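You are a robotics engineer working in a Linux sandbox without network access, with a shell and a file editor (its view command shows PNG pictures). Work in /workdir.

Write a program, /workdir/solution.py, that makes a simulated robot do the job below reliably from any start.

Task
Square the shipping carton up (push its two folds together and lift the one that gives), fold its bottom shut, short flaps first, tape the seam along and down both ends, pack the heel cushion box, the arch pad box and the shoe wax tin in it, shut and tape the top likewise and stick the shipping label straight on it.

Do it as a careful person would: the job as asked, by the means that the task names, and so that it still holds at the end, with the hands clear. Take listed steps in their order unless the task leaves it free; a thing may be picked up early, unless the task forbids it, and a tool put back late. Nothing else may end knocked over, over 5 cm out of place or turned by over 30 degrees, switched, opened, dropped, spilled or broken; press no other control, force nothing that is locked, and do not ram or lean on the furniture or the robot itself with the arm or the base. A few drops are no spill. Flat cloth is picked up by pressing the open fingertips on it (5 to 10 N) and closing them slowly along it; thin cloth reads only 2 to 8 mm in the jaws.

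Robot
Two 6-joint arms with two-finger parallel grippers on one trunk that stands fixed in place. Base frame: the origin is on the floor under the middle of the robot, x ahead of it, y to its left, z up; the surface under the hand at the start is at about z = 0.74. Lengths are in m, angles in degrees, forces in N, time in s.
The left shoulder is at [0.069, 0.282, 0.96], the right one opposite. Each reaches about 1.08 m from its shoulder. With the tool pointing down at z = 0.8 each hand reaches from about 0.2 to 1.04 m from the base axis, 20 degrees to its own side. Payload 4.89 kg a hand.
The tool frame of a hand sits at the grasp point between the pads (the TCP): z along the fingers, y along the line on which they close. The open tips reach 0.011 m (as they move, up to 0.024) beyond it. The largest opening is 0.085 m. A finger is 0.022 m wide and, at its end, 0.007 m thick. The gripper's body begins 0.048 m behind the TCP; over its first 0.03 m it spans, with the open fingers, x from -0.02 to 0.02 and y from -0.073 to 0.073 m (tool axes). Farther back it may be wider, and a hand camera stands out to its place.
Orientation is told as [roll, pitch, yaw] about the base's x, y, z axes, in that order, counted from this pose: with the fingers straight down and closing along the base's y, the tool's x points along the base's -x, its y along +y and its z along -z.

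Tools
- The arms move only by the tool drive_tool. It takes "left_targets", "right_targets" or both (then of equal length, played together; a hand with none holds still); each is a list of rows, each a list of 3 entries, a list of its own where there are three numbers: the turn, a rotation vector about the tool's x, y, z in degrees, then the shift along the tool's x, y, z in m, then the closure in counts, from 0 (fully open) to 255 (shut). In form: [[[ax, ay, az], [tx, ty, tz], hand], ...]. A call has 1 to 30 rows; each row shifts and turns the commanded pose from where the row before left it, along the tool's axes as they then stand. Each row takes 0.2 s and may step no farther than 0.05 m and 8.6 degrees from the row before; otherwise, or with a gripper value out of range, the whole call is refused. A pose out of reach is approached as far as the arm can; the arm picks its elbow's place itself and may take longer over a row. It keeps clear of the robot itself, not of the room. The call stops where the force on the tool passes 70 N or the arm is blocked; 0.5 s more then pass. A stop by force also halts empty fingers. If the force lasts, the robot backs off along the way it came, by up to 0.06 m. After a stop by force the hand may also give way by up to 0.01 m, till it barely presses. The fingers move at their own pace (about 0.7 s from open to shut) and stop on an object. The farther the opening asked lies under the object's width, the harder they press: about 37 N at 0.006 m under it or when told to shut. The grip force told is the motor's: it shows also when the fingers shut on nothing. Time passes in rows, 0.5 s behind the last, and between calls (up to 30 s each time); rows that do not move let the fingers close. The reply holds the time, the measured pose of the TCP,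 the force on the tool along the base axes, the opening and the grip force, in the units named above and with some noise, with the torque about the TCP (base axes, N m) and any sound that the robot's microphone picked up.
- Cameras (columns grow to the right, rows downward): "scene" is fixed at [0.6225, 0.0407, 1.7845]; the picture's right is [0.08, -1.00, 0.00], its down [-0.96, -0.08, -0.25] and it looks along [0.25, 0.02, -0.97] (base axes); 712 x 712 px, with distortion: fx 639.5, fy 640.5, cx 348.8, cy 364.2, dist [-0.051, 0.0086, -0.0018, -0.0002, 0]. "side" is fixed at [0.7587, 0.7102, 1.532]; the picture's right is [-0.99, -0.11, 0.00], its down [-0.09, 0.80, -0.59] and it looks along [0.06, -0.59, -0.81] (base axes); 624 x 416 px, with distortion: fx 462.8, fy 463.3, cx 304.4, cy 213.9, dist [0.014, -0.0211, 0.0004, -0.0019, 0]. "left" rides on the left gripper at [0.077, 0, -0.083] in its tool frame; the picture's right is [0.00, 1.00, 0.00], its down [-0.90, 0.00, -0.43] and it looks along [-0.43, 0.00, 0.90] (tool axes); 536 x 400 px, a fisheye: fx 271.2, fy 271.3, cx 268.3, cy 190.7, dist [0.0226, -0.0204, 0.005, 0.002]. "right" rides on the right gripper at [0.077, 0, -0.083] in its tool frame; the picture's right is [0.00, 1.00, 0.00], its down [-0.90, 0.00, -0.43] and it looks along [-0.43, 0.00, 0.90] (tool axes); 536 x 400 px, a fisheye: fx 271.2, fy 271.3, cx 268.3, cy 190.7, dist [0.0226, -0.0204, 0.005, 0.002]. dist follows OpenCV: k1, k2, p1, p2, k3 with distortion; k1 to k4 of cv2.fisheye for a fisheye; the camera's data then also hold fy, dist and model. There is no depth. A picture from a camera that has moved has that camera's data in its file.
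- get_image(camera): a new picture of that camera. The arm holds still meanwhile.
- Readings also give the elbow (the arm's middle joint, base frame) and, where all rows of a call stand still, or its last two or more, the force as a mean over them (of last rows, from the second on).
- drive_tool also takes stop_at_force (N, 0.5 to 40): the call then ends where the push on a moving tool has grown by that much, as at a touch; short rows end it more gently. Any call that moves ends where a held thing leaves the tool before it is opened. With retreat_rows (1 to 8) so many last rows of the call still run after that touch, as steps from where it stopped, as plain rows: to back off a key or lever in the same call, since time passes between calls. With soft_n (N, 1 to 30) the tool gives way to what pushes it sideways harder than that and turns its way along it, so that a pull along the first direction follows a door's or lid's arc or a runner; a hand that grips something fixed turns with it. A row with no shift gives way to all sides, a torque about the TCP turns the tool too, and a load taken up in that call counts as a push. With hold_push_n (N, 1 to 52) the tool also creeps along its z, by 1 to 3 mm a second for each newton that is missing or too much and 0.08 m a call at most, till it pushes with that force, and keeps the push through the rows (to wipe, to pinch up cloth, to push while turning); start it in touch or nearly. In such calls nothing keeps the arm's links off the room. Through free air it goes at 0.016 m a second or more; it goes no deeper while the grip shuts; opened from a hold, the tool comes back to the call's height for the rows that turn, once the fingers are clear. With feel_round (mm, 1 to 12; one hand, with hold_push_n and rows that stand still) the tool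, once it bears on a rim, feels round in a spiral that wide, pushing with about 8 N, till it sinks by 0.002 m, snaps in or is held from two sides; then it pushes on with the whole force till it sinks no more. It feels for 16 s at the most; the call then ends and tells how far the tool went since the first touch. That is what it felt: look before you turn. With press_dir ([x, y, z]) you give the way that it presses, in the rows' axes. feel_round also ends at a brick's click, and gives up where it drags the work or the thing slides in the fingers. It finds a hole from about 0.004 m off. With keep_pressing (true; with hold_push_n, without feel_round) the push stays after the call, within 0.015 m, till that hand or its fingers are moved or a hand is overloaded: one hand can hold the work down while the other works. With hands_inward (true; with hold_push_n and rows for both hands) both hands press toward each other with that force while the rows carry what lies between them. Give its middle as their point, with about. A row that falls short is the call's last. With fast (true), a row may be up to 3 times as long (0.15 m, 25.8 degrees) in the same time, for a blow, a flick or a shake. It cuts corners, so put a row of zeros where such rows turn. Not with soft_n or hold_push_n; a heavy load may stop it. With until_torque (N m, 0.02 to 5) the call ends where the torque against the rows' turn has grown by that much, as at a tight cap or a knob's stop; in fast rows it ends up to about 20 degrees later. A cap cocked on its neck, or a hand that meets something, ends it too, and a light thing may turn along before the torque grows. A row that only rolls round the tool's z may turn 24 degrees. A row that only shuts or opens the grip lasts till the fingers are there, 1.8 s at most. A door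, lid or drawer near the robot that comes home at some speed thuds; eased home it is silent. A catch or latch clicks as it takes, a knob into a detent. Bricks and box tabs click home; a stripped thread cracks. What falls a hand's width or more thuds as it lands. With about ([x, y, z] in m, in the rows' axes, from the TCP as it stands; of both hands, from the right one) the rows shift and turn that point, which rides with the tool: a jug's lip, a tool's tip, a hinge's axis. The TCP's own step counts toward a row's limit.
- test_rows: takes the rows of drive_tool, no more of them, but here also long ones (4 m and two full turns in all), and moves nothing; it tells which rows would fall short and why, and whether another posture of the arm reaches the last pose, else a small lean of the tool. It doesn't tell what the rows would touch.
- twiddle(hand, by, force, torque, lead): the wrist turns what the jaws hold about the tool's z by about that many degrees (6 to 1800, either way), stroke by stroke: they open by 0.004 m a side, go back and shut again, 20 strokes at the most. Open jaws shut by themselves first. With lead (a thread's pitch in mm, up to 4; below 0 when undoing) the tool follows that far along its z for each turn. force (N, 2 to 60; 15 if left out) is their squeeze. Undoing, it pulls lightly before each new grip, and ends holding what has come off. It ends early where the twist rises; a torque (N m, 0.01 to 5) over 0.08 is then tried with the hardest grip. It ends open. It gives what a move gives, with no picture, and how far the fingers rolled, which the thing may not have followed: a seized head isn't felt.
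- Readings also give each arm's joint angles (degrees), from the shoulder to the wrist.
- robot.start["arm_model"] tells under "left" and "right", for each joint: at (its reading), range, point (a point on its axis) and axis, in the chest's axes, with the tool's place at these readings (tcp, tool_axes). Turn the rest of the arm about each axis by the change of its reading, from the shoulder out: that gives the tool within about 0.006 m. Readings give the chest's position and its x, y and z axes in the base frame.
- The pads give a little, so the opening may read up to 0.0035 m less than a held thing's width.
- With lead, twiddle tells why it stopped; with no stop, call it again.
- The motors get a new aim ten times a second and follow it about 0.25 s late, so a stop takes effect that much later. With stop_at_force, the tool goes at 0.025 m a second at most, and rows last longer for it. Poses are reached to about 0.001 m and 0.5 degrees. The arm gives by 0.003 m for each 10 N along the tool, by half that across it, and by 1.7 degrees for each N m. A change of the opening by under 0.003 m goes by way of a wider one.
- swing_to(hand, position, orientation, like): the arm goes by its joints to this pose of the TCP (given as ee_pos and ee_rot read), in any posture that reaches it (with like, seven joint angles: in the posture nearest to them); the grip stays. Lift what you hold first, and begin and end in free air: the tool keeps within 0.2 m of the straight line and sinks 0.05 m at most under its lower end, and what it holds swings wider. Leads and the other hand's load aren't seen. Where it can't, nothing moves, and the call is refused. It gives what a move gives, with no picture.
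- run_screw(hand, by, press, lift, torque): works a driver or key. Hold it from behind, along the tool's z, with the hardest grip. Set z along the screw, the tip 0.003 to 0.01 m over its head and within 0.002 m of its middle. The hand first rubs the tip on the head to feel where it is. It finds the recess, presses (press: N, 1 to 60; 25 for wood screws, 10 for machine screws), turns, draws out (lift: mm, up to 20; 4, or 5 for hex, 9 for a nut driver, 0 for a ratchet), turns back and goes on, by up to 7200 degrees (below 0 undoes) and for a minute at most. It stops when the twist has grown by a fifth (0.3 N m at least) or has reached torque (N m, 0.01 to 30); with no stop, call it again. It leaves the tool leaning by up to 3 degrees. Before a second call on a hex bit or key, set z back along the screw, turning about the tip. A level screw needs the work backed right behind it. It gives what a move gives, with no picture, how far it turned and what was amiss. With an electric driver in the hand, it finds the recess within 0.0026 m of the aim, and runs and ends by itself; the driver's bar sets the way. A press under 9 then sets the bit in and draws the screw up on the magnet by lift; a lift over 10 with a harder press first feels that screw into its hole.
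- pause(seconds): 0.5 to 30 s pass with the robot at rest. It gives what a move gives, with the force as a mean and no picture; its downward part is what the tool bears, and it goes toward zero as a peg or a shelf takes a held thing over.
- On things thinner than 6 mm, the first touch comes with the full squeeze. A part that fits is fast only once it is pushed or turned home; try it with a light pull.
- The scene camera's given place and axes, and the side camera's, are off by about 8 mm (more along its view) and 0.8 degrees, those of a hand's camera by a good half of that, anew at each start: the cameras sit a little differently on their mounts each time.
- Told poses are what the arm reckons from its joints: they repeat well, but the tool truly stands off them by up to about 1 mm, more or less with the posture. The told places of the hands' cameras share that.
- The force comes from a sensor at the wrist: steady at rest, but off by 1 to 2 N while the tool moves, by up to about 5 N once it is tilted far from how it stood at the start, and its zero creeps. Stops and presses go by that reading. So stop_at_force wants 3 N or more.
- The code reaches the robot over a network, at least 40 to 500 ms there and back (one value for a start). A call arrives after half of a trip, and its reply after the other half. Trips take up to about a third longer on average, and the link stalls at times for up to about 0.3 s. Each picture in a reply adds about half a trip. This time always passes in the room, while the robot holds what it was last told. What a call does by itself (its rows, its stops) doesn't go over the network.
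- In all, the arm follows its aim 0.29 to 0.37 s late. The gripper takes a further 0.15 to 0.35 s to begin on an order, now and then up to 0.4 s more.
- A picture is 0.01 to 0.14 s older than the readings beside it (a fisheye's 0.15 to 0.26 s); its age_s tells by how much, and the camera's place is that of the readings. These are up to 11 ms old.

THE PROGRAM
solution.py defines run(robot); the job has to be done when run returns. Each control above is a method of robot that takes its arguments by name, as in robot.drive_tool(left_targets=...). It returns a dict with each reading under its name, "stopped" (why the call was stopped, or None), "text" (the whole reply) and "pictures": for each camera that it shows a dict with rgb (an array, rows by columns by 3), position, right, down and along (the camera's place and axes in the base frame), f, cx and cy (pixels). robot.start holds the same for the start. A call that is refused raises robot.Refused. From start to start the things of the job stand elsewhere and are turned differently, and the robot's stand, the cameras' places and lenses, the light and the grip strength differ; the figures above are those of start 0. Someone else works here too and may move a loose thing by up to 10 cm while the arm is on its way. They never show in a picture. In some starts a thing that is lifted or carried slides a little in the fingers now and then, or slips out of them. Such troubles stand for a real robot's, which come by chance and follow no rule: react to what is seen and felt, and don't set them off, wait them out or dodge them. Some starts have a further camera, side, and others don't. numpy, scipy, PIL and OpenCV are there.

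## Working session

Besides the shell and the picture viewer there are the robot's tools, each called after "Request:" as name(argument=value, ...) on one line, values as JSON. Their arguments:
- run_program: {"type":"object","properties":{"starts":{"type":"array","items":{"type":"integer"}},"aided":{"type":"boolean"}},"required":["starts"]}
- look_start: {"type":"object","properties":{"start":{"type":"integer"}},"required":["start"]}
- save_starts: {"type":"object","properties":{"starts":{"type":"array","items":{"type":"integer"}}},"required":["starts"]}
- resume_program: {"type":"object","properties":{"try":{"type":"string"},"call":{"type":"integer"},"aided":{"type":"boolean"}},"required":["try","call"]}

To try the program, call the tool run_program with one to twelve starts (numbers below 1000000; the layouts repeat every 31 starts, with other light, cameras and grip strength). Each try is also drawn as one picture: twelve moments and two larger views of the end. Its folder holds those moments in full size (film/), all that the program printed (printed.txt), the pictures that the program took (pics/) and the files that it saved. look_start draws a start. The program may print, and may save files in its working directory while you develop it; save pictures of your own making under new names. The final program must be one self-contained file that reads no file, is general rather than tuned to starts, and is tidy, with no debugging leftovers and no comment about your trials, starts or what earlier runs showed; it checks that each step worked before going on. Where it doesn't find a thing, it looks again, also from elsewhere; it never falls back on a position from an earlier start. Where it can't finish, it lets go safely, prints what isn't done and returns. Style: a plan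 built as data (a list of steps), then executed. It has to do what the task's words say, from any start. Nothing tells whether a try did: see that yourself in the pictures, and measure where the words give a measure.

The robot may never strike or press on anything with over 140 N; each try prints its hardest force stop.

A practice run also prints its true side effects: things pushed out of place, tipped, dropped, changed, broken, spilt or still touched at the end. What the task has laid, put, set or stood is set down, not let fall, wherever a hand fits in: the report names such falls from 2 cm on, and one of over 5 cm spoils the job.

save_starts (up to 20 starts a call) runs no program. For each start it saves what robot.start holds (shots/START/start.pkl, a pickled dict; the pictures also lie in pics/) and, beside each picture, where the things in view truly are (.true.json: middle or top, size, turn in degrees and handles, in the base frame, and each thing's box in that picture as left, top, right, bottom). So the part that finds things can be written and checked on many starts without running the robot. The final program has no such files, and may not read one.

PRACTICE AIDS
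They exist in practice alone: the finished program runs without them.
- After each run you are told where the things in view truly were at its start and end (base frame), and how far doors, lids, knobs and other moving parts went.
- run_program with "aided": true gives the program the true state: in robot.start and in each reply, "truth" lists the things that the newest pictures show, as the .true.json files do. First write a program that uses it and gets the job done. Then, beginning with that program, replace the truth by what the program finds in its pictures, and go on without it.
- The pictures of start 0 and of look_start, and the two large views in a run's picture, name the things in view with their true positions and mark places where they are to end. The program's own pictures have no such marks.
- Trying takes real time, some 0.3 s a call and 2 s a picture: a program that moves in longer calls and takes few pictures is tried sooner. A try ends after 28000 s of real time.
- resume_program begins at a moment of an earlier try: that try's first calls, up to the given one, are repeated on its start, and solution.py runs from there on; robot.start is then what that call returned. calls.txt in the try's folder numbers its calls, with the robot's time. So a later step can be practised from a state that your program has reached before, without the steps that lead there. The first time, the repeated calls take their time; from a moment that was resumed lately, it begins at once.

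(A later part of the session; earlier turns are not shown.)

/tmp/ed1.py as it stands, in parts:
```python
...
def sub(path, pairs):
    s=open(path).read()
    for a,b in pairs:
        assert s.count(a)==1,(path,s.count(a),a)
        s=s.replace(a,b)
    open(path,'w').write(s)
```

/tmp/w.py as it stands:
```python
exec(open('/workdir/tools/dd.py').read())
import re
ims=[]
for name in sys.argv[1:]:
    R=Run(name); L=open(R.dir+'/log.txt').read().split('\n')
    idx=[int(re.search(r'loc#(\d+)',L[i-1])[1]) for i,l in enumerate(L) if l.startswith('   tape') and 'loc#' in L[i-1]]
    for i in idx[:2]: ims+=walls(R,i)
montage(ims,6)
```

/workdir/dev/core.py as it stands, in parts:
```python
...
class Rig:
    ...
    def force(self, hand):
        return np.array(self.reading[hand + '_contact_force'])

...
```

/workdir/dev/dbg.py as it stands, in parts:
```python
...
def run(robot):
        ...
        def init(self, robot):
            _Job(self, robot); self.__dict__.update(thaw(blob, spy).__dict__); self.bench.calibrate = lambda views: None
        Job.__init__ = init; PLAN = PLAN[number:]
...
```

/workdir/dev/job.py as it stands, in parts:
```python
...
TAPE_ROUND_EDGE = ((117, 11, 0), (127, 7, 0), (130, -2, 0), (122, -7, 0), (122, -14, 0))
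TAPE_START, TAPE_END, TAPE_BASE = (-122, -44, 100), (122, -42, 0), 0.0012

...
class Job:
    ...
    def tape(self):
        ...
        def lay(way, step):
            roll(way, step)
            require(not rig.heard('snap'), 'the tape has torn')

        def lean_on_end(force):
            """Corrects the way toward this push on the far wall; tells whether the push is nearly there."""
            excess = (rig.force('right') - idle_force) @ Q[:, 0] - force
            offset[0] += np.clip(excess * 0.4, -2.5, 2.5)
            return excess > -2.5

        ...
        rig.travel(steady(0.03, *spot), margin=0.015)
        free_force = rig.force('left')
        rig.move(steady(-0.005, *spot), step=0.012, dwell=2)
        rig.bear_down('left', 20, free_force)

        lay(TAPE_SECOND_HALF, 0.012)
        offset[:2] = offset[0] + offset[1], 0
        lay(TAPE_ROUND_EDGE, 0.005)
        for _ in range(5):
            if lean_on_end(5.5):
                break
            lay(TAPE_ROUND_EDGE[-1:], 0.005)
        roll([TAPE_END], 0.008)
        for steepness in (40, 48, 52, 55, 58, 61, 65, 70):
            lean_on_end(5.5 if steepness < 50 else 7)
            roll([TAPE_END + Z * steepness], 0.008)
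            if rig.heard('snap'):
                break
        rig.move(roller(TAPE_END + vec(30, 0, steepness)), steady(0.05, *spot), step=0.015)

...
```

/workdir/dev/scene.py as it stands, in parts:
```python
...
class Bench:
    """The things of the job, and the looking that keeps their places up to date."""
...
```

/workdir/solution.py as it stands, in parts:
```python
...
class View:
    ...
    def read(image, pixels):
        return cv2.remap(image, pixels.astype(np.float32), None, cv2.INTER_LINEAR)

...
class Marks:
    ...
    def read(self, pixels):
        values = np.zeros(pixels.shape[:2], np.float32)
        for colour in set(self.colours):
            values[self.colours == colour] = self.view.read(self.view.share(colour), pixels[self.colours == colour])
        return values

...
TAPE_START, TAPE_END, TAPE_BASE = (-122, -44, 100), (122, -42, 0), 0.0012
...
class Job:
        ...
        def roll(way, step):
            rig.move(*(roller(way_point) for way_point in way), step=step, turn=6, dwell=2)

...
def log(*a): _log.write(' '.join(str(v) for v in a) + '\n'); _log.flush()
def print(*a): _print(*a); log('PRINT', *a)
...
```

```bash
cd /workdir; cat > tools/edge.py <<'E'
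# where the gun hand stood along the seam, relative to the carton, in each taping
import re,sys,glob,numpy as np
for d in sorted(sum((glob.glob('/workdir/runs/%s_start*'%a) for a in sys.argv[1:]),[])):
    try: L=open(d+'/log.txt').read().split('\n')
    except: continue
    src=open(d+'/solution.py').read().split('\n')
    rows=[];place=None
    for l in L:
        m=re.match(r'\s+loc#\d+ carton ([-\d.]+) ([-\d.]+) ([-\d.]+) (.*)',l)
        if m and not rows: place=[float(v) for v in m.groups()[:3]]; tipped=m[4].split()[3]
        m=re.match(r'\s+HELD#\d+ tape gun (.*) share',l)
        if m and not rows: held=m[1]
        m=re.match(r'\s*\d+ +[\d.]+ (?:tape|\w+):(\d+)\[\d+\] \|r (\S+) (\S+) (\S+) F(\S+) (\S+) (\S+) o(\S+) T',l)
        if m and ' tape:' in l:
            code=src[int(m[1])-1].strip(); v=np.array([float(x) for x in m.groups()[1:]])
            if 'TAPE_START - X * 12' in code: idle=v[3:6]; rows=[['']]; continue
            if not rows: continue
            a=np.radians(place[2]); u=np.array([-np.sin(a),np.cos(a),0]); 
            u=np.array([-np.sin(a),np.cos(a),0]); u=-u if u[0]>0 else u
            al=(v[:3]-np.r_[place[:2],0])@u; f=v[3:6]-idle
            tag='W' if 'reach' in code else 'top' if 'ONTO' in code else 'h2' if 'SECOND' in code else 'edge' if 'ROUND' in code else 'end' if code=='roll([TAPE_END], 0.008)' else 'cut' if 'steepness' in code else None
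            if tag and tag!='cut':
                if rows[-1][0]==tag and tag in('W','h2'): rows.pop()
                rows.append([tag,'%.0f %.0f F%.0f,%.0f'%(al,v[2]-(843 if tipped=='270.0' else 931),f@u,f[2])])
        if l.startswith('== step') and rows:
            print(d.split('/')[-1][:12].ljust(12),tipped[:3],'['+held.ljust(20)+']',' | '.join(' '.join(r) for r in rows[1:])); rows=[]
E
python3 tools/edge.py 043; ls runs | tail -50 | tr '\n' ' '
```

```text
043_start100 90. [2.5 0.6 1.6 -1.2    ] W -183 127 F-5,0 | top -94 191 F-1,6 | h2 285 49 F3,4 | edge 298 25 F7,1 | end 299 -3 F4,0
043_start100 270 [6.5 0.6 1.7 -5.6    ] W -185 131 F-5,1 | top -94 197 F-1,10 | h2 287 51 F2,3 | edge 304 29 F11,8 | end 304 -3 F4,1
043_start102 90. [1.5 0.7 0.1 -1.4    ] W -181 126 F-5,-0 | top -92 191 F-2,12 | h2 284 50 F0,4 | edge 300 24 F6,1 | end 300 -4 F5,1
043_start102 270 [0.9 0.4 0.1 -1.1    ] W -182 125 F-5,1 | top -92 190 F-1,9 | h2 285 49 F1,4 | edge 299 24 F7,2 | end 299 -4 F7,2
043_start105 90. [1.2 0.7 0.5 -1.5    ] W -182 126 F-6,0 | top -94 192 F-2,9 | h2 283 50 F-1,4 | edge 300 29 F8,8 | end 297 -3 F-1,0
043_start105 270 [3.0 -0.0 2.1 -7.7   ] W -184 128 F-6,0 | top -94 194 F-2,10 | h2 284 50 F-1,2 | edge 301 28 F7,8 | end 300 -3 F2,-1
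043_start110 90. [2.6 -0.5 1.5 -0.4   ] W -183 127 F-5,-1 | top -93 193 F-1,11 | h2 285 50 F-0,5 | edge 300 26 F6,1 | end 300 -3 F7,1
043_start110 270 [2.0 -0.8 1.9 -0.4   ] W -182 125 F-4,-0 | top -93 191 F-1,11 | h2 284 49 F-0,5 | edge 301 23 F6,2 | end 300 -5 F6,2
043_start120 90. [-0.5 -0.6 2.0 0.3   ] W -182 124 F-5,0 | top -93 190 F-2,10 | h2 281 50 F-1,2 | edge 297 25 F6,1 | end 297 -2 F3,1
043_start120 270 [-0.4 -1.0 1.7 -0.2  ] W -183 124 F-5,1 | top -95 189 F-1,9 | h2 280 49 F-0,3 | edge 296 29 F7,9 | end 298 1 F9,11
043_start120 270 [0.4 -0.8 1.9 -0.8   ] W -183 126 F-5,1 | top -95 189 F-2,8 | h2 282 51 F-1,2 | edge 297 30 F6,8 | end 299 3 F9,10
043_start120 270 [-0.1 -0.5 1.9 -0.0  ] W -183 124 F-5,0 | top -97 191 F-9,12 | h2 281 50 F-0,1 | edge 298 29 F8,9 | end 298 1 F5,10
043_start120 270 [0.7 0.1 0.9 -1.2    ] W -182 125 F-6,1 | top -95 190 F-1,7 | h2 282 50 F0,2 | edge 297 30 F7,8 | end 298 3 F9,10
043_start123 90. [0.7 -0.4 1.8 -0.9   ] W -180 125 F-6,1 | top -94 191 F-1,12 | h2 284 50 F0,4 | edge 299 25 F5,2 | end 299 -3 F6,1
043_start123 270 [0.5 -0.7 1.8 -0.3   ] W -182 125 F-4,0 | top -94 190 F-1,9 | h2 283 49 F0,3 | edge 299 25 F8,1 | end 299 -4 F6,1
043_start94  90. [3.0 1.1 1.8 -3.3    ] W -183 129 F-4,1 | top -93 194 F-1,9 | h2 284 51 F1,4 | edge 301 26 F8,2 | end 300 -2 F6,2
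043_start94  270 [1.5 -0.1 1.8 -0.6   ] W -184 125 F-5,1 | top -95 191 F-1,10 | h2 282 50 F0,3 | edge 299 25 F8,1 | end 299 -3 F5,1
043_start97  90. [0.4 -0.5 1.9 -0.4   ] W -181 123 F-5,1 | top -92 191 F-1,12 | h2 283 48 F1,6 | edge 299 22 F7,0 | end 299 -6 F4,1
043_start97  270 [0.2 0.2 1.0 -1.0    ] W -182 124 F-6,-1 | top -94 190 F-2,11 | h2 282 49 F1,4 | edge 298 24 F10,2 | end 299 -5 F6,2
031_start22 031_start3 032_start22 032_start33 032_start34 032_start35 032_start36 032_start37 032_start38 032_start39 033_start22 033_start24 033_start33 033_start37 034_start42 034_start44 034_start47 034_start50 034_start51 034_start59 034_start60 034_start62 035_start11 035_start18 035_start19 035_start27 036_start27 036_start47 036_start49 036_start50 037_start16 037_start18 037_start20 037_start27 038_start20 039_start20 040_start20 041_start20 042_start19 042_start20 042_start27 042_start28 043_start100 043_start102 043_start105 043_start110 043_start120 043_start123 043_start94 043_start97 
```

```bash
cd /workdir; cat tools/state.py; echo ----; cat tools/res.py; echo ----; cat tools/mk.sh; echo ---; cat /tmp/ed1.py | head -12; sed -n 260,507p dev/sight.py
```

```text
import json
def save(P):
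    d={}
    for h in HANDS: d.update({h+'_ee_pos':P[h].p.tolist(),h+'_ee_rot':Rotation.from_matrix(P[h].R@DOWN).as_euler('xyz',degrees=True).tolist(),h+'_opening':P[h].o})
    json.dump(d,open('/tmp/s.json','w'))
----
# res.py run_dir call [last_step]: builds solution.py that resumes from the step that began after that call
import sys,pickle,io,zlib,base64,subprocess
class U(pickle.Unpickler):
    def persistent_load(s,i): return type('C',(),{'__new__':lambda c,*a:object.__new__(c)})
d=U(open('/workdir/runs/%s/dump.pkl'%sys.argv[1],'rb')).load(); n=int(sys.argv[2]); number,blob=d['states'][n]
open('/tmp/resume.py','w').write('RESUME=%r\n'%base64.b64encode(zlib.compress(pickle.dumps((n,number,blob)))).decode()+('LAST_STEP=%s\n'%sys.argv[3] if len(sys.argv)>3 else ''))
subprocess.run(['/workdir/tools/mk.sh','dev/dbg.py','/tmp/resume.py']); print('step',number)
----
#!/bin/bash
# mk.sh [extra files]: builds solution.py
cd /workdir; cat dev/core.py dev/sight.py dev/scene.py dev/job.py "$@" > solution.py; python3 -m py_compile solution.py && echo built $(wc -l < solution.py) lines
---
import re
def sub(path, pairs):
    s=open(path).read()
    for a,b in pairs:
        assert s.count(a)==1,(path,s.count(a),a)
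        s=s.replace(a,b)
    open(path,'w').write(s)
        if name not in mats:
            mats[name] = self.mat_tone()
        self.tone += (MAT_TONE - mats[name]).astype(np.float32)

    def pose(self, fix=None):
        fix = self.fixes[self.name] if fix is None else fix
        position, axes = self.told
        return position + fix[:3] @ axes, Rotation.from_rotvec(fix[3:], degrees=True).as_matrix() @ axes

    def project(self, points, fix=None):
        position, axes = self.pose(fix)
        x, y, z = np.moveaxis((points - position) @ axes.T, -1, 0)
        k = self.dist
        if self.fisheye:
            r = np.hypot(x, y) + 1e-12
            a = np.arctan2(r, z)
            b = np.minimum(a * a, 1.8)
            scale = a * (1 + b * (k[0] + b * (k[1] + b * (k[2] + b * k[3])))) / r
            flat = x * scale, y * scale
        else:
            x, y = x / np.maximum(z, 1e-3), y / np.maximum(z, 1e-3)
            b = np.minimum(x * x + y * y, 1)
            scale = 1 + b * (k[0] + b * (k[1] + b * k[4]))
            flat = x * scale + 2 * k[2] * x * y + k[3] * (b + 2 * x * x), y * scale + k[2] * (b + 2 * y * y) + 2 * k[3] * x * y
        return np.stack(flat, -1) * self.focus + self.centre

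    def mask(self, arms):
        free = np.zeros(self.tone.shape[:2], np.uint8)
        cv2.circle(free, tuple(self.centre.astype(int)), int(self.focus[0] * (1.03 if self.fisheye else 2)), 1, -1)
        free[:3], free[-3:], free[:, :3], free[:, -3:] = 0, 0, 0, 0
        eye, axes = self.pose()
        rays = arms[:, :3] - eye
        distance = np.linalg.norm(rays, axis=1)
        ahead = (rays @ axes[2] > 0.3 * distance) & (distance > arms[:, 3] + 0.015)
        rays, radius = rays[ahead] / distance[ahead, None], ((arms[:, 3] + 0.004) / distance + 0.008)[ahead]
        across = np.cross(rays, axes[0])
        rims = rays[:, None] + 2 * radius[:, None, None] * (ROUND[0, ::3, :2] @ np.stack([across, np.cross(rays, across)], 1))
        for rim in self.project(eye + rims):
            cv2.fillConvexPoly(free, rim.clip(-5000, 5000).astype(np.int32), 0)
        return free.astype(np.float32)

    def mat_tone(self):
        """The colour of the green bench mat, which serves as the white balance."""
        grid = np.stack(np.meshgrid(np.arange(0.62, 1.0, 0.01), np.arange(-0.55, 0.6, 0.01), TABLE), -1).reshape(-1, 1, 3)
        pixels = self.project(grid)
        tones = self.read(self.tone, pixels)[self.read(self.free, pixels) > 0.5]
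        tones = tones[(tones[:, 1] > np.median(tones[:, 1]) - 0.25) & (tones[:, 2] > np.median(tones[:, 2]) - 0.8)]
        return np.median(tones[tones[:, 0] < np.percentile(tones[:, 0], 40)], axis=0)

    @staticmethod
    def read(image, pixels):
        return cv2.remap(image, pixels.astype(np.float32), None, cv2.INTER_LINEAR)

    def share(self, colour):
        """For each pixel, from 0 to 1, how much it shows of a colour."""
        if colour not in self.maps and colour.startswith('printed '):
            ground = self.share(colour.split()[1])
            near = cv2.dilate(cv2.blur(ground, (3, 3)), cv2.getStructuringElement(cv2.MORPH_ELLIPSE, (25, 25)))
            both = np.maximum(ground, self.share('white') * ramp(near, 0.2, 0.6))
            self.maps[colour] = cv2.morphologyEx(both, cv2.MORPH_CLOSE, np.ones((3, 3), np.uint8))
        elif colour not in self.maps:
            *weights, low, high = COLOURS[colour]
            lit = ramp(self.tone[..., 2] + np.maximum(self.tone[..., 0], 0)
                       + np.maximum(-self.tone[..., 1], 0), -1.3, -0.9)
            self.maps[colour] = (ramp(self.tone @ np.array(weights), low, high) * lit).astype(np.float32)
        return self.maps[colour]

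    def tape_contrast(self, points, normal):
        """How much more amber the inner two of four points on a face are than the outer two; None if they aren't seen."""
        pixels = self.project(points[None])
        if unit(self.pose()[0] - points[1]) @ normal < 0.25 or self.read(self.free, pixels).min() < 0.5:
            return None
        amber = self.read(cv2.blur(self.tone[..., 1], (3, 3)), pixels)[0]
        return amber[1:3].min() - amber[::3].mean()

    def outline(self, parts, others=(), spacing=0.008):
        """Points where a shape stands out against its background, as shares between two of its corners."""
        eye, rows, first = self.pose()[0], [], 0
        for index, part in enumerate(parts):
            n = part.corners.shape[1]
            if part.outlined:
                normals, points = faces(part.corners)
                front, flat = ((eye - points) * normals).sum(1) > 0, part.corners.reshape(-1, 3)
                for i in range(n):
                    j = (i + 1) % n
                    for a, b, face in ((i, j, n), (n + i, n + j, n + 1), (j, n + j, j)):
                        count = int(np.linalg.norm(flat[a] - flat[b]) / spacing + 0.6) if front[i] != front[face] else 0
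                        rows += [(first + a, first + b, (c + 0.5) / count, index) for c in range(count)]
            first += 2 * n
        marks = Marks(self, np.array(rows).reshape(-1, 4), parts)
        colours = np.array([str(part.colour) for part in parts])
        keep = np.ones(len(rows), bool)
        for offset in (0.5, 3):
            rays = marks.points + marks.outward * (offset * marks.pixel)[:, None] - eye
            for part in parts:
                depth = ray_depths(eye, rays, part.corners)
                keep &= (depth == np.inf) | ((depth > 0.97) & (colours[marks.part] != str(part.colour)))
            for part in others:
                keep &= ray_depths(eye, rays, part.corners) > 0.97
        return Marks(self, marks.rows[keep], parts)


class Marks:
    """Outline points of a shape in one view, and where the picture shows an edge near each."""

    def __init__(self, view, rows, parts):
        self.view, self.rows, self.part = view, rows, rows[:, 3].astype(int)
        self.colours = np.array([str(part.colour) for part in parts])[self.part]
        corners = all_corners(parts)
        self.points = self.at(corners)
        rays = self.points - view.pose()[0]
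        self.pixel = np.linalg.norm(rays, axis=1) / view.focus[0]
        self.along = corners[rows[:, 1].astype(int)] - self.points
        outward = np.cross(self.along, rays)
        middles = np.array([part.corners.mean((0, 1)) for part in parts])[self.part]
        side = np.sign(((self.points - middles) * outward).sum(1))
        self.outward = outward * (side / np.linalg.norm(outward, axis=1))[:, None]

    def at(self, corners):
        a, b = corners[self.rows[:, 0].astype(int)], corners[self.rows[:, 1].astype(int)]
        return a + (b - a) * self.rows[:, 2:3]

    def read(self, pixels):
        values = np.zeros(pixels.shape[:2], np.float32)
        for colour in set(self.colours):
            values[self.colours == colour] = self.view.read(self.view.share(colour), pixels[self.colours == colour])
        return values

    def measure(self, reach):
        """Looks for the edge within reach of each point."""
        view, count = self.view, len(self.rows)
        start = view.project(self.points)
        tangent = view.project(self.points + 0.01 * self.along) - start
        tangent /= np.linalg.norm(tangent, axis=1)[:, None] + 1e-12
        self.normal = tangent[:, ::-1] * (1, -1)
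        self.normal *= np.sign(((view.project(self.points + 0.001 * self.outward) - start) * self.normal).sum(1))[:, None]
        steps = np.clip(reach / self.pixel, 3, 40)[:, None] * np.linspace(-2, 2, 49)
        pixels = start[:, None] + steps[..., None] * self.normal[:, None]
        profile = sum(self.read(pixels + shift * tangent[:, None]) for shift in (-1.5, 0, 1.5)) / 3
        sums = np.cumsum(profile, axis=1)
        middle = np.arange(12, 37)
        narrow, wide = ((2 * sums[:, middle] - sums[:, middle - w] - sums[:, middle + w] - profile[:, middle]
                         + profile[:, middle - w]) / w for w in (4, 11))
        best = np.argmax(np.minimum(narrow * 1.5, wide) * (1 - 0.3 * np.linspace(-1, 1, 25) ** 2) + 0.3 * narrow, axis=1)
        index = np.arange(count)
        near = (best + 12)[:, None] + np.arange(-9, 9)
        drop = np.maximum(profile[index[:, None], near] - profile[index[:, None], near + 1], 0) ** 1.5
        drop *= np.hanning(20)[1:-1]
        offset = ((steps[index[:, None], near] + steps[index[:, None], near + 1]) / 2 * drop).sum(1) / (drop.sum(1) + 1e-9)
        self.edge = start + (offset - [EDGE_BLEED[colour] for colour in self.colours])[:, None] * self.normal
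        self.seen = view.read(view.free, pixels[:, 16:33:8]).min(1) > 0.5
        self.found = self.seen & (wide[index, best] > 0.25)
        return self

    def errors(self, corners, fix=None):
        """Distances in pixels between the shape's outline and the edges found."""
        return ((self.view.project(self.at(corners), fix) - self.edge) * self.normal).sum(1)[self.found]


Fit = namedtuple('Fit', 'place share firmness seen')


def measured_marks(views, parts, others, reach):
    marks = [view.outline(parts, others) for view in views]
    return [m.measure(reach) for m in marks if len(m.rows)]


def refine(thing, place, views, others=(), rigid=False):
    """Fits a thing's outline to the pictures; tells how much of it agrees and how firmly that fixes the place."""
    spread = np.array(thing.spread[:3] if rigid else thing.spread, float)
    loose = np.flatnonzero(spread)
    start, offsets = np.array(place, float), np.zeros(len(loose))

    def moved(offsets):
        result = start.copy()
        result[loose] += offsets * spread[loose]
        return result

    for reach in (0.016, 0.008, 0.004):
        marks = measured_marks(views, thing.parts(moved(offsets)), others, reach)
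        if sum(m.found.sum() for m in marks) < 8:
            return Fit(start, 0, 0, sum(m.seen.sum() for m in marks))

        def errors(offsets):
            corners = all_corners(thing.parts(moved(offsets)))
            return np.concatenate([m.errors(corners) for m in marks] + [offsets * reach * 400])

        result = least_squares(errors, offsets, loss='soft_l1', f_scale=reach * 100, max_nfev=8, x_scale='jac')
        offsets = result.x.clip(-1.6, 1.6)
    place = moved(offsets)
    corners = all_corners(thing.parts(place))
    good = [np.abs(m.errors(corners)) < np.maximum(1.3, 0.0025 / m.pixel[m.found]) for m in marks]
    normals = np.vstack([m.outward[m.found][g] for m, g in zip(marks, good)])[:, :2]
    seen = sum(m.seen.sum() for m in marks)
    return Fit(place, len(normals) / seen, np.linalg.eigvalsh(normals.T @ normals)[0], seen)


def best_fit(fit, rivals, lead):
    """A fit, unless a rival agrees clearly better with the pictures."""
    return max([fit, *rivals], key=lambda one: one.share * one.seen / (one.seen + 10) + lead * (one is fit))


def search(thing, views, centre, extent, count=3):
    """The few places round a central one at which the pictures look most like the thing."""
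    yaws = centre[2] + thing.turns
    xs, ys = (np.arange(c - e, c + e + 1e-6, thing.grain) for c, e in zip(centre, extent))
    shifts = np.stack(np.meshgrid(xs - centre[0], ys - centre[1], 0.0, indexing='ij'), -1).reshape(-1, 3)
    scores = np.zeros((len(yaws), len(shifts)))
    for score, yaw in zip(scores, yaws):
        parts = thing.parts(np.r_[centre[:2], yaw, centre[3:]])
        for view in views:
            marks = view.outline(parts)
            if len(marks.rows):
                marks = Marks(view, marks.rows[::len(marks.rows) // 28 + 1], parts)
                inner, outer = (view.project((marks.points + side * thing.grain * marks.outward)[:, None] + shifts)
                                for side in (-0.8, 0.8))
                score += ((marks.read(inner) - marks.read(outer)) * view.read(view.free, outer)).mean(0)
    places = []
    for _ in range(count):
        i, j = np.unravel_index(scores.argmax(), scores.shape)
        places.append(np.r_[centre[:2] + shifts[j, :2], yaws[i], centre[3:]])
        scores[:, np.linalg.norm(shifts - shifts[j], axis=1) < 3 * thing.grain] = -1
    return places


def calibrate(sightings, fixes):
    """Finds how the cameras truly sit. A sighting is a model of the carton, some views of it and what else they show."""
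    scale = np.array([np.repeat(CAMERA_SLACK[name], 3) for name in fixes])
    first = np.array([carton.place for carton, _, _ in sightings])

    def unpacked(state):
        offsets = np.pad(state[scale.size:].reshape(-1, 6) * (0.05, 0.05, 30, 5, 10, 10), ((0, 0), (0, 1)))
        return dict(zip(fixes, state[:scale.size].reshape(-1, 6) * scale)), first + offsets

    def errors(state):
        trial, places = unpacked(state)
        corners = [all_corners(carton.parts(place)) for (carton, _, _), place in zip(sightings, places)]
        pixels = np.concatenate([m.errors(c, trial[m.view.name]) for c, some in zip(corners, marks) for m in some])
        return np.r_[pixels / (1 + (pixels / (300 * reach)) ** 2) ** 0.25, 2 * state]

    state = np.r_[(np.array(list(fixes.values())) / scale).ravel(), np.zeros(6 * len(sightings))]
    for reach in (0.02, 0.008, 0.004, 0.003):
        marks = [measured_marks(views, carton.parts(), others, reach) for carton, views, others in sightings]
        state = least_squares(errors, state, max_nfev=8, x_scale='jac').x
        trial, places = unpacked(state)
        fixes.update(trial)
        for (carton, _, _), place in zip(sightings, places):
            carton.place = place
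```

```bash
cd /workdir; grep -n -B14 -A22 "is not in the fingers \[" runs/043_start97/log.txt | cut -c1-190; echo; grep -n -B6 -A28 "the held thing left the tool \[" runs/043_start110/log.txt | cut -c1-190
```

```text
171-224 435.2 pack:1707/tr/ap[11] |l 775 -38 989 F0.1 0.5 0.0 o45.3
172-   loc#41 carton 734.4 -25.5 47.5 88.0 1.0 2.0 270.0 | sh 0.66 fm 30 n 190 fits 4 cpu 0.6
173-   HELD#42 arch pad box -0.1 3.4 2.5 -1.2 share 1.00 firm 12 seen 32
174-230 446.3 pack:1710[11] |l 776 -33 824 F0.6 0.3 -0.2 o44.9
175-231 449.9 set_down:1553[19] |l 776 -33 775 F-0.3 0.5 1.3 o44.9 STOP in row 15 (left hand): the force on the tool changed
176-232 451.3 set_down:1560/gr[1] |l 776 -33 775 F0.0 0.6 0.0 o58.0
177-233 453.4 pack:1713[7] |l 775 -34 996 F-0.3 0.1 0.0 o58.0
178-== step 16 pack the shoe wax tin after call 233 rss 330
179-234 460.0 take:1506/tr/ap[28] |l 904 310 856 F-0.2 0.1 0.2 o74.7
180-   SYNC left -1.3 0.1 1.2 -0.1 0.3 0.0
181-238 462.8 take:1508[3] |l 900 302 817 F-0.1 0.1 0.7 o74.7
182-239 465.4 take:1509[2] |l 894 297 778 F0.3 0.8 0.5 o74.7
183-240 467.3 take:1510/gr[1] |l 894 297 778 F0.2 0.2 0.8 o0.0
184-241 469.2 take:1512/gr[1] |l 894 297 778 F0.3 0.3 0.9 o75.2
185:FAILURE the shoe wax tin is not in the fingers [('pack', 1706), ('take', 1514)]
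186-PRINT Trouble while trying to pack the shoe wax tin: the shoe wax tin is not in the fingers.
187-243 471.9 free_hands:1798[4] |l 901 303 836 F0.1 0.9 0.9 o75.2
188-244 474.9 recover:1810/tr/fi[10] |l 841 447 1037 F0.8 0.5 0.5 o85.1 |r 803 166 1036 F2.1 0.1 -0.4 o85.1
189-   loc#44 shoe wax  808.6 316.6 0.0 9.0 | sh 0.83 fm 36 n 132 fits 4 cpu 0.2
190-249 480.0 recover:1810/tr/fi[10] |l 681 124 1062 F0.5 0.8 0.0 o85.1 |r 721 -184 1061 F1.1 -0.3 0.3 o85.1
191-   loc#45 carton 737.5 -26.3 47.3 87.4 0.9 0.9 270.0 | sh 0.93 fm 137 n 453 fits 4 cpu 0.6
192-== step 16 pack the shoe wax tin after call 253 rss 330
193-254 485.4 take:1506/tr/ap[10] |l 821 328 856 F0.2 0.2 0.6 o75.2
194-258 488.1 take:1508[3] |l 815 320 817 F0.6 0.7 0.8 o75.2
195-259 490.7 take:1509[2] |l 809 314 778 F0.1 0.1 0.6 o75.2
196-260 492.9 take:1510/gr[1] |l 809 314 778 F0.4 0.1 0.9 o55.7
197-261 494.4 take:1520[4] |l 799 314 848 F0.7 0.3 -0.4 o55.7
198-   HELD#47 shoe wax tin -0.9 2.2 3.0 -1.2 share 1.00 firm 12 seen 46
199-264 499.1 pack:1707/tr/ap[13] |l 681 -35 991 F0.3 0.1 -0.1 o55.7
200-   loc#48 carton 737.9 -26.8 47.4 87.4 0.9 0.9 270.0 | sh 0.85 fm 53 n 198 fits 1 cpu 0.1
201-   HELD#49 shoe wax tin 0.3 2.3 1.4 0.2 share 1.00 firm 11 seen 45
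202-270 510.1 pack:1710[11] |l 673 -44 825 F1.2 0.7 0.0 o55.7
203-271 513.6 set_down:1553[19] |l 674 -45 776 F-0.1 0.0 1.9 o55.7 STOP in row 15 (left hand): the force on the tool changed
204-272 514.9 set_down:1560/gr[1] |l 674 -45 776 F0.2 0.3 1.2 o66.7
205-273 517.1 pack:1713[7] |l 676 -39 995 F0.1 0.6 0.5 o66.7
206-== step 17 fold the short top flaps after call 273 rss 330
207-274 521.2 fold_short_flaps:1452/tr/ap[15] |l 618 78 920 F1.5 0.7 -0.7 o0.0 |r 847 -132 923 F0.9 0.3 0.8 o0.0

227-306 730.8 take:1520[4] |r 919 -424 839 F0.3 -0.6 -5.4 o22.1 T-0.13 -0.06 0.02 g41
228-   HELD#49 tape gun 2.2 -1.0 0.3 -1.2 share 1.00 firm 7 seen 21
229-309 735.1 tape:1614/tr/ap[4] |l 690 32 968 F0.3 0.5 2.1 o85.1
230-   loc#50 carton 737.3 -9.6 48.8 89.2 84.8 50.5 270.0 | sh 0.95 fm 86 n 360 fits 1 cpu 0.1
231-313 741.1 tape:1616[9] |l 689 32 864 F0.3 -0.6 16.5 o66.9
232-314 743.6 tape:1620/tr[30] |r 846 -405 974 F-0.4 -1.5 -0.9 o0.0 T0.18 -0.03 0.01 g33 STOP in row 8 (right hand): the held thing left the tool;
233:FAILURE a move was stopped in row 8 (right hand): the held thing left the tool [('tape', 1620), ('travel', 384), ('play', 312), ('require', 1996), ('require', 26)]
234-PRINT Trouble while trying to tape the top: a move was stopped in row 8 (right hand): the held thing left the tool.
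235-316 747.1 free_hands:1798[4] |l 678 42 920 F0.9 -0.1 1.9 o65.2
236-317 753.1 recover:1810/tr/fi[22] |l 685 -261 1047 F1.1 -0.2 0.9 o85.1 |r 807 -499 1050 F0.0 -0.4 -0.9 o84.8
237-   SYNC left -0.0 -0.0 -2.1 -0.0 0.1 0.2
238-   SYNC right -1.8 -0.1 1.0 -0.1 0.1 0.7
239-   loc#51 tape gun 964.2 -275.8 80.2 | sh 0.89 fm 45 n 212 fits 4 cpu 0.7
240-322 761.1 recover:1810/tr/fi[10] |l 682 141 1060 F0.5 -0.1 0.7 o85.1 |r 723 -168 1060 F0.2 -0.6 -1.0 o84.8
241-   SYNC left -1.0 0.4 -1.9 -0.2 -0.0 -0.3
242-   loc#52 carton 735.6 -8.4 48.4 88.0 86.0 52.2 270.0 | sh 0.91 fm 143 n 565 fits 4 cpu 0.6
243-== step 19 tape the top after call 326 rss 331
244-327 772.0 take:1506/tr/ap[25] |r 896 -464 848 F0.6 0.0 -0.7 o54.9 T0.00 0.11 0.02 g0
245-331 776.6 take:1508[2] |r 896 -457 808 F0.1 -0.3 -0.6 o54.9 T0.07 -0.01 0.03 g0
246-332 779.8 take:1509[2] |r 899 -442 769 F0.1 -0.7 -0.7 o54.9 T0.10 0.01 0.02 g0
247-333 781.9 take:1510/gr[1] |r 899 -442 770 F2.1 -0.1 1.0 o22.1 T-0.15 0.10 0.00 g41
248-334 783.9 take:1520[4] |r 888 -442 838 F1.0 -0.2 -4.7 o22.1 T-0.21 0.10 0.03 g40
249-   HELD#54 tape gun 1.5 -1.2 0.8 -0.8 share 1.00 firm 7 seen 21
250-337 788.5 tape:1614/tr/ap[5] |l 688 33 969 F0.3 0.3 2.1 o85.1
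251-   loc#55 carton 736.1 -8.9 48.6 88.0 86.0 52.2 270.0 | sh 0.97 fm 83 n 358 fits 1 cpu 0.1
252-341 794.3 tape:1616[9] |l 687 33 864 F1.7 -0.3 14.9 o66.9
253-342 801.9 tape:1620/tr[30] |r 907 -150 1037 F0.9 -1.4 -2.9 o22.1 T-0.06 0.13 0.16 g41
254-343 803.5 tape:1620/tr[2] |r 894 -149 967 F1.0 -1.4 -2.3 o22.1 T-0.10 0.21 0.19 g41
255-   HELD#56 tape gun 2.0 -0.8 1.9 -0.4 share 1.00 firm 3 seen 21
256-346 807.7 tape:1622[4] |r 884 -142 968 F1.6 -1.2 -2.9 o22.1 T-0.03 0.15 0.25 g40
257-347 809.6 tape:1628[4] |r 875 -134 968 F2.2 -2.3 -2.5 o22.1 T-0.21 -0.02 0.23 g40
258-348 811.4 tape:1628[3] |r 873 -132 968 F4.4 -3.7 -2.4 o22.1 T-0.48 -0.31 0.27 g41 heard: rip
259-349 813.1 tape:1628[3] |r 871 -131 968 F4.2 -4.5 -3.4 o22.1 T-0.58 -0.51 0.21 g40
260-350 815.6 tape:1632[6] |r 872 -132 991 F3.9 -3.3 -3.4 o22.1 T-0.43 -0.35 0.24 g41 heard: rip
261-351 821.0 tape:1634[21] |r 804 -72 1034 F2.6 -2.3 8.0 o22.1 T-0.03 0.07 0.26 g41 heard: rip
```

```bash
cd /workdir; python3 /tmp/w.py 043_start100 043_start105 043_start110 043_start97; cp v/a.png v/b.png; python3 - <<'E'
import cv2,numpy as np,glob
ims=[]
for s in (94,97,100,102,105,110,123):
    f=sorted(glob.glob(f'/workdir/runs/043_start{s}/film/*.png'))[-1]; im=cv2.imread(f); im=cv2.resize(im,(480,480),interpolation=cv2.INTER_AREA); cv2.putText(im,str(s),(5,20),0,0.7,(255,255,255),2); ims.append(im)
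ims.append(ims[0]*0)
cv2.imwrite('/workdir/v/a.png',np.vstack([np.hstack(ims[:4]),np.hstack(ims[4:])]))
E
```

```text
(no output)
```

View /workdir/v/a.png

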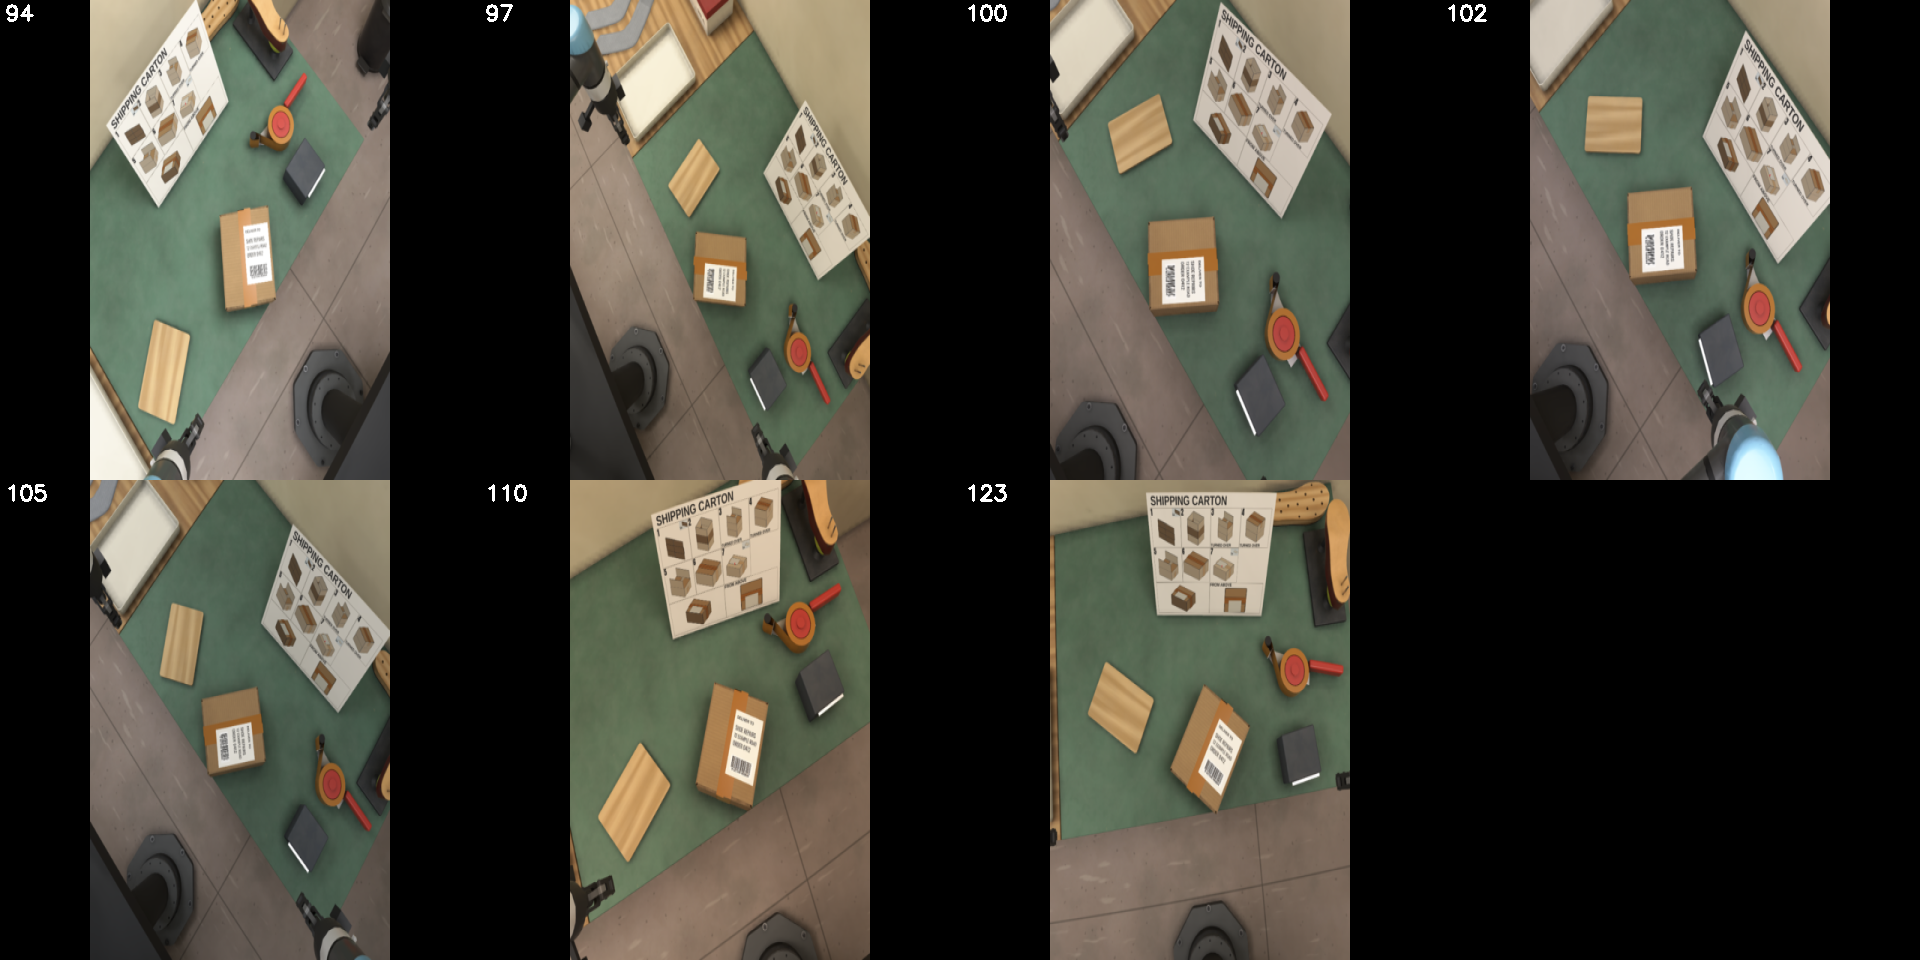

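View /workdir/v/b.png

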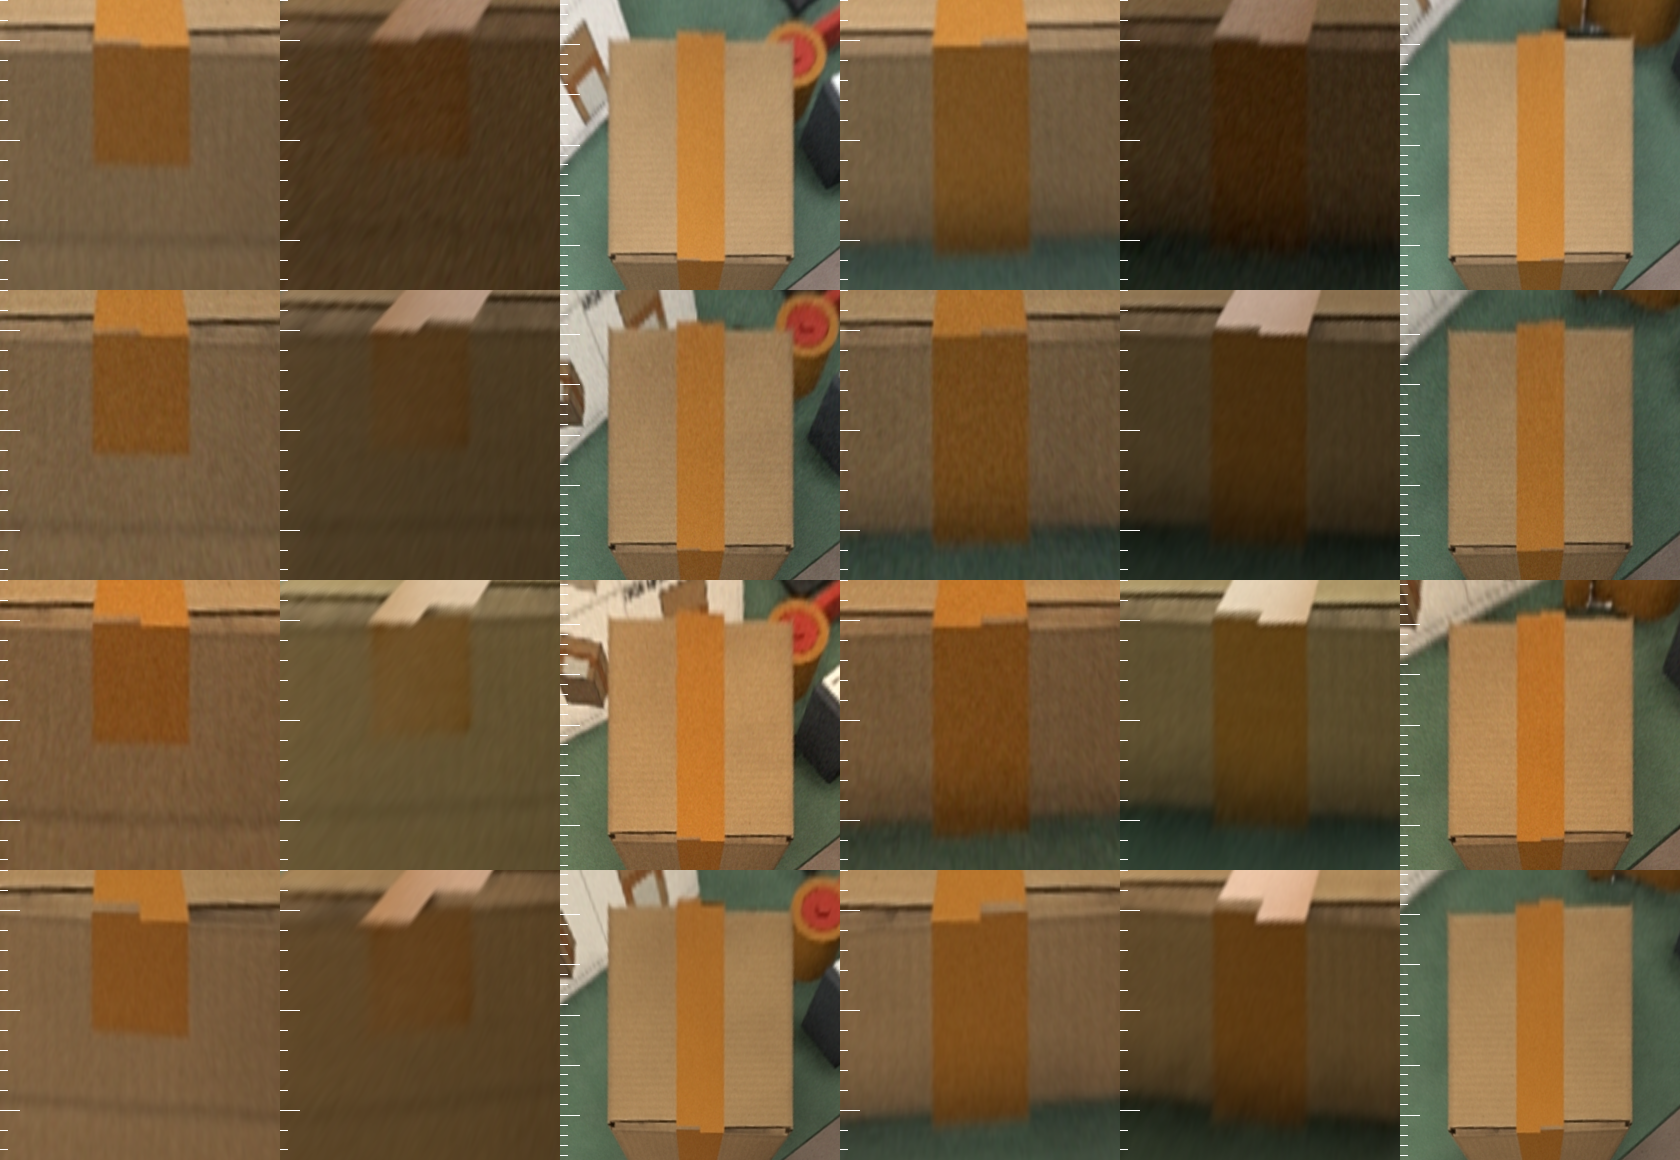

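```bash
cd /workdir; mkdir -p bak/dev_043; cp dev/{core,sight,scene,job,dbg}.py bak/dev_043/; python3 - <<'E'
exec(open('/tmp/ed1.py').read().split('\nsub(')[0])
sub('dev/job.py',[("""        for _ in range(5):
            if lean_on_end(5.5):
                break
            lay(TAPE_ROUND_EDGE[-1:], 0.005)
""","""        for _ in range(6):
            if (rig.force('right') - idle_force)[2] > 5:
                lay(TAPE_OFF_EDGE, 0.005)
            elif lean_on_end(5.5):
                break
            else:
                lay(TAPE_ROUND_EDGE[-1:], 0.005)
"""),
("TAPE_START, TAPE_END,","TAPE_OFF_EDGE = ((126, -10, 0), (131, -10, 0), (131, -12, 0), (122, -14, 0))\nTAPE_START, TAPE_END,")])
E
python3 tools/res.py 043_start120 319 25
```

```text
built 2048 lines
step 19
```

Request:
resume_program(try="043_start120", call=319)

```text
start 120: the program crashed; ended at 694 s after 0 calls; force stops 0; side effects: none; picture: runs/044_start120/film.png
truly, at the start (base frame, m): shipping carton middle [0.837, 0.052, 0.742], turned -87.0 degrees; heel cushion box middle [0.879, 0.239, 0.767], turned 4.0 degrees; shipping carton inside top [0.793, 0.049, 0.833], turned -87.0 degrees; arch pad box middle [0.873, 0.319, 0.764], turned 4.0 degrees; shoe wax tin middle [0.867, 0.398, 0.761], turned 4.0 degrees; shipping label middle [0.724, -0.323, 0.815], turned -77.0 degrees; label feeder middle [0.738, -0.319, 0.777], turned -77.0 degrees; shipping carton back bottom flap middle [0.75, -0.133, 0.752], turned to 0.0 degrees (shut 90.0, open 0.0); order board middle [0.873, 0.317, 0.744], turned 4.0 degrees
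truly, at the end (base frame, m): shipping carton middle [0.791, 0.05, 0.792], turned -41.0 degrees; heel cushion box middle [0.724, 0.026, 0.765], turned 50.0 degrees; shipping carton inside top [0.731, -0.02, 0.748], turned -41.0 degrees; arch pad box middle [0.773, -0.026, 0.762], turned 50.0 degrees; shoe wax tin middle [0.671, -0.038, 0.76], turned 7.0 degrees; shipping label middle [0.724, -0.323, 0.815], turned -77.0 degrees; shipping carton back top flap middle [0.698, -0.065, 0.872], turned to 51.5 degrees (shut 90.0, open 0.0); shipping carton front top flap middle [0.769, 0.025, 0.874], turned to 47.0 degrees (shut 90.0, open 0.0); shipping carton left top flap middle [0.683, 0.023, 0.841], turned to 88.3 degrees (shut 90.0, open 0.0); shipping carton right top flap middle [0.783, -0.065, 0.84], turned to 88.4 degrees (shut 90.0, open 0.0); shipping carton left wall middle [0.648, 0.052, 0.792], turned to 88.8 degrees (shut 90.0, open 0.0); shipping carton back wall middle [0.674, -0.092, 0.792], turned to 91.2 degrees (shut 90.0, open 0.0); shipping carton right wall middle [0.818, -0.094, 0.792], turned to 88.8 degrees (shut 90.0, open 0.0); label feeder middle [0.738, -0.319, 0.777], turned -77.0 degrees; shipping carton left bottom flap middle [0.683, 0.023, 0.745], turned to 89.7 degrees (shut 90.0, open 0.0); shipping carton back bottom flap middle [0.704, -0.057, 0.742], turned to 90.0 degrees (shut 90.0, open 0.0)
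truly, parts that move: shipping carton back bottom flap turns from 90 (shut) to 0 (open) degrees: 0 at the start, 0 to 90.3 on the way, 90 at the end; shipping carton left wall turns from 90 (shut) to 0 (open) degrees: 2 at the start, 2 to 132.8 on the way, 88.8 at the end; shipping carton left bottom flap turns from 90 (shut) to 0 (open) degrees: 0 at the start, 0 to 115 on the way, 89.7 at the end; shipping carton front bottom flap turns from 90 (shut) to 0 (open) degrees: 0 at the start, -2.8 to 90.3 on the way, 90 at the end; shipping carton left top flap turns from 90 (shut) to 0 (open) degrees: 0 at the start, 0 to 113.1 on the way, 88.3 at the end; shipping carton back wall turns from 90 (shut) to 0 (open) degrees: 178 at the start, 47.2 to 178 on the way, 91.2 at the end; shipping carton front top flap turns from 90 (shut) to 0 (open) degrees: 0 at the start, -1 to 83.4 on the way, 47 at the end; shipping carton back top flap turns from 90 (shut) to 0 (open) degrees: 0 at the start, 0 to 88.4 on the way, 51.5 at the end
Traceback (most recent call last):
  File "solution.py", line 2043, in run
    try: _run(spy)
         ~~~~^^^^^
  File "solution.py", line 1870, in run
    step.action(job, *step.arguments)
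    ~~~~~~~~~~~^^^^^^^^^^^^^^^^^^^^^^
  File "solution.py", line 2024, in action
    D['states'][D['n']] = (number, freeze(job)); dump()
                                   ~~~~~~^^^^^
  File "solution.py", line 2014, in freeze
    import io; b = io.BytesIO(); _P(b).dump(o); return b.getvalue()
                                 ~~~~~~~~~~^^^
AttributeError: Can't get local object 'run.<locals>.init.<locals>.<lambda>'
```

```bash
cd /workdir; python3 - <<'E'
exec(open('/tmp/ed1.py').read().split('\nsub(')[0])
sub('dev/dbg.py',[("; self.bench.calibrate = lambda views: None","; Bench.calibrate = lambda self, views: None")])
E
python3 tools/res.py 043_start120 319 25
```

```text
built 2048 lines
step 19
```

Request:
resume_program(try="043_start120", call=319)

```text
start 120: the program ran to its end; ended at 885 s after 80 calls; force stops 0; side effects: none; picture: runs/045_start120/film.png
truly, at the start (base frame, m): shipping carton middle [0.837, 0.052, 0.742], turned -87.0 degrees; heel cushion box middle [0.879, 0.239, 0.767], turned 4.0 degrees; shipping carton inside top [0.793, 0.049, 0.833], turned -87.0 degrees; arch pad box middle [0.873, 0.319, 0.764], turned 4.0 degrees; shoe wax tin middle [0.867, 0.398, 0.761], turned 4.0 degrees; shipping label middle [0.724, -0.323, 0.815], turned -77.0 degrees; label feeder middle [0.738, -0.319, 0.777], turned -77.0 degrees; shipping carton back bottom flap middle [0.75, -0.133, 0.752], turned to 0.0 degrees (shut 90.0, open 0.0); order board middle [0.873, 0.317, 0.744], turned 4.0 degrees
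truly, at the end (base frame, m): shipping carton middle [0.794, 0.049, 0.792], turned -39.0 degrees; shipping label middle [0.716, -0.056, 0.845], turned -129.0 degrees; label feeder middle [0.738, -0.319, 0.777], turned -77.0 degrees; order board middle [0.873, 0.317, 0.744], turned 4.0 degrees; shipping carton back wall middle [0.682, -0.097, 0.792], turned to 91.2 degrees (shut 90.0, open 0.0); shipping carton back top flap middle [0.71, -0.061, 0.843], turned to 90.0 degrees (shut 90.0, open 0.0)
truly, parts that move: shipping carton back bottom flap turns from 90 (shut) to 0 (open) degrees: 0 at the start, 0 to 90 on the way, 90 at the end; shipping carton back top flap turns from 90 (shut) to 0 (open) degrees: 51.5 at the start, 51.5 to 90.3 on the way, 90 at the end; shipping carton front top flap turns from 90 (shut) to 0 (open) degrees: 47 at the start, 47 to 90.3 on the way, 90.1 at the end; shipping carton left top flap turns from 90 (shut) to 0 (open) degrees: 88.3 at the start, 88.3 to 90 on the way, 89.8 at the end; shipping carton right top flap turns from 90 (shut) to 0 (open) degrees: 88.4 at the start, 88.4 to 90 on the way, 89.8 at the end; shipping carton left wall turns from 90 (shut) to 0 (open) degrees: 88.8 at the start, 88.8 to 88.8 on the way, 88.8 at the end; shipping carton back wall turns from 90 (shut) to 0 (open) degrees: 91.2 at the start, 91.2 to 91.2 on the way, 91.2 at the end; shipping carton right wall turns from 90 (shut) to 0 (open) degrees: 88.8 at the start, 88.8 to 88.8 on the way, 88.8 at the end
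The carton is packed, taped and labelled.
```

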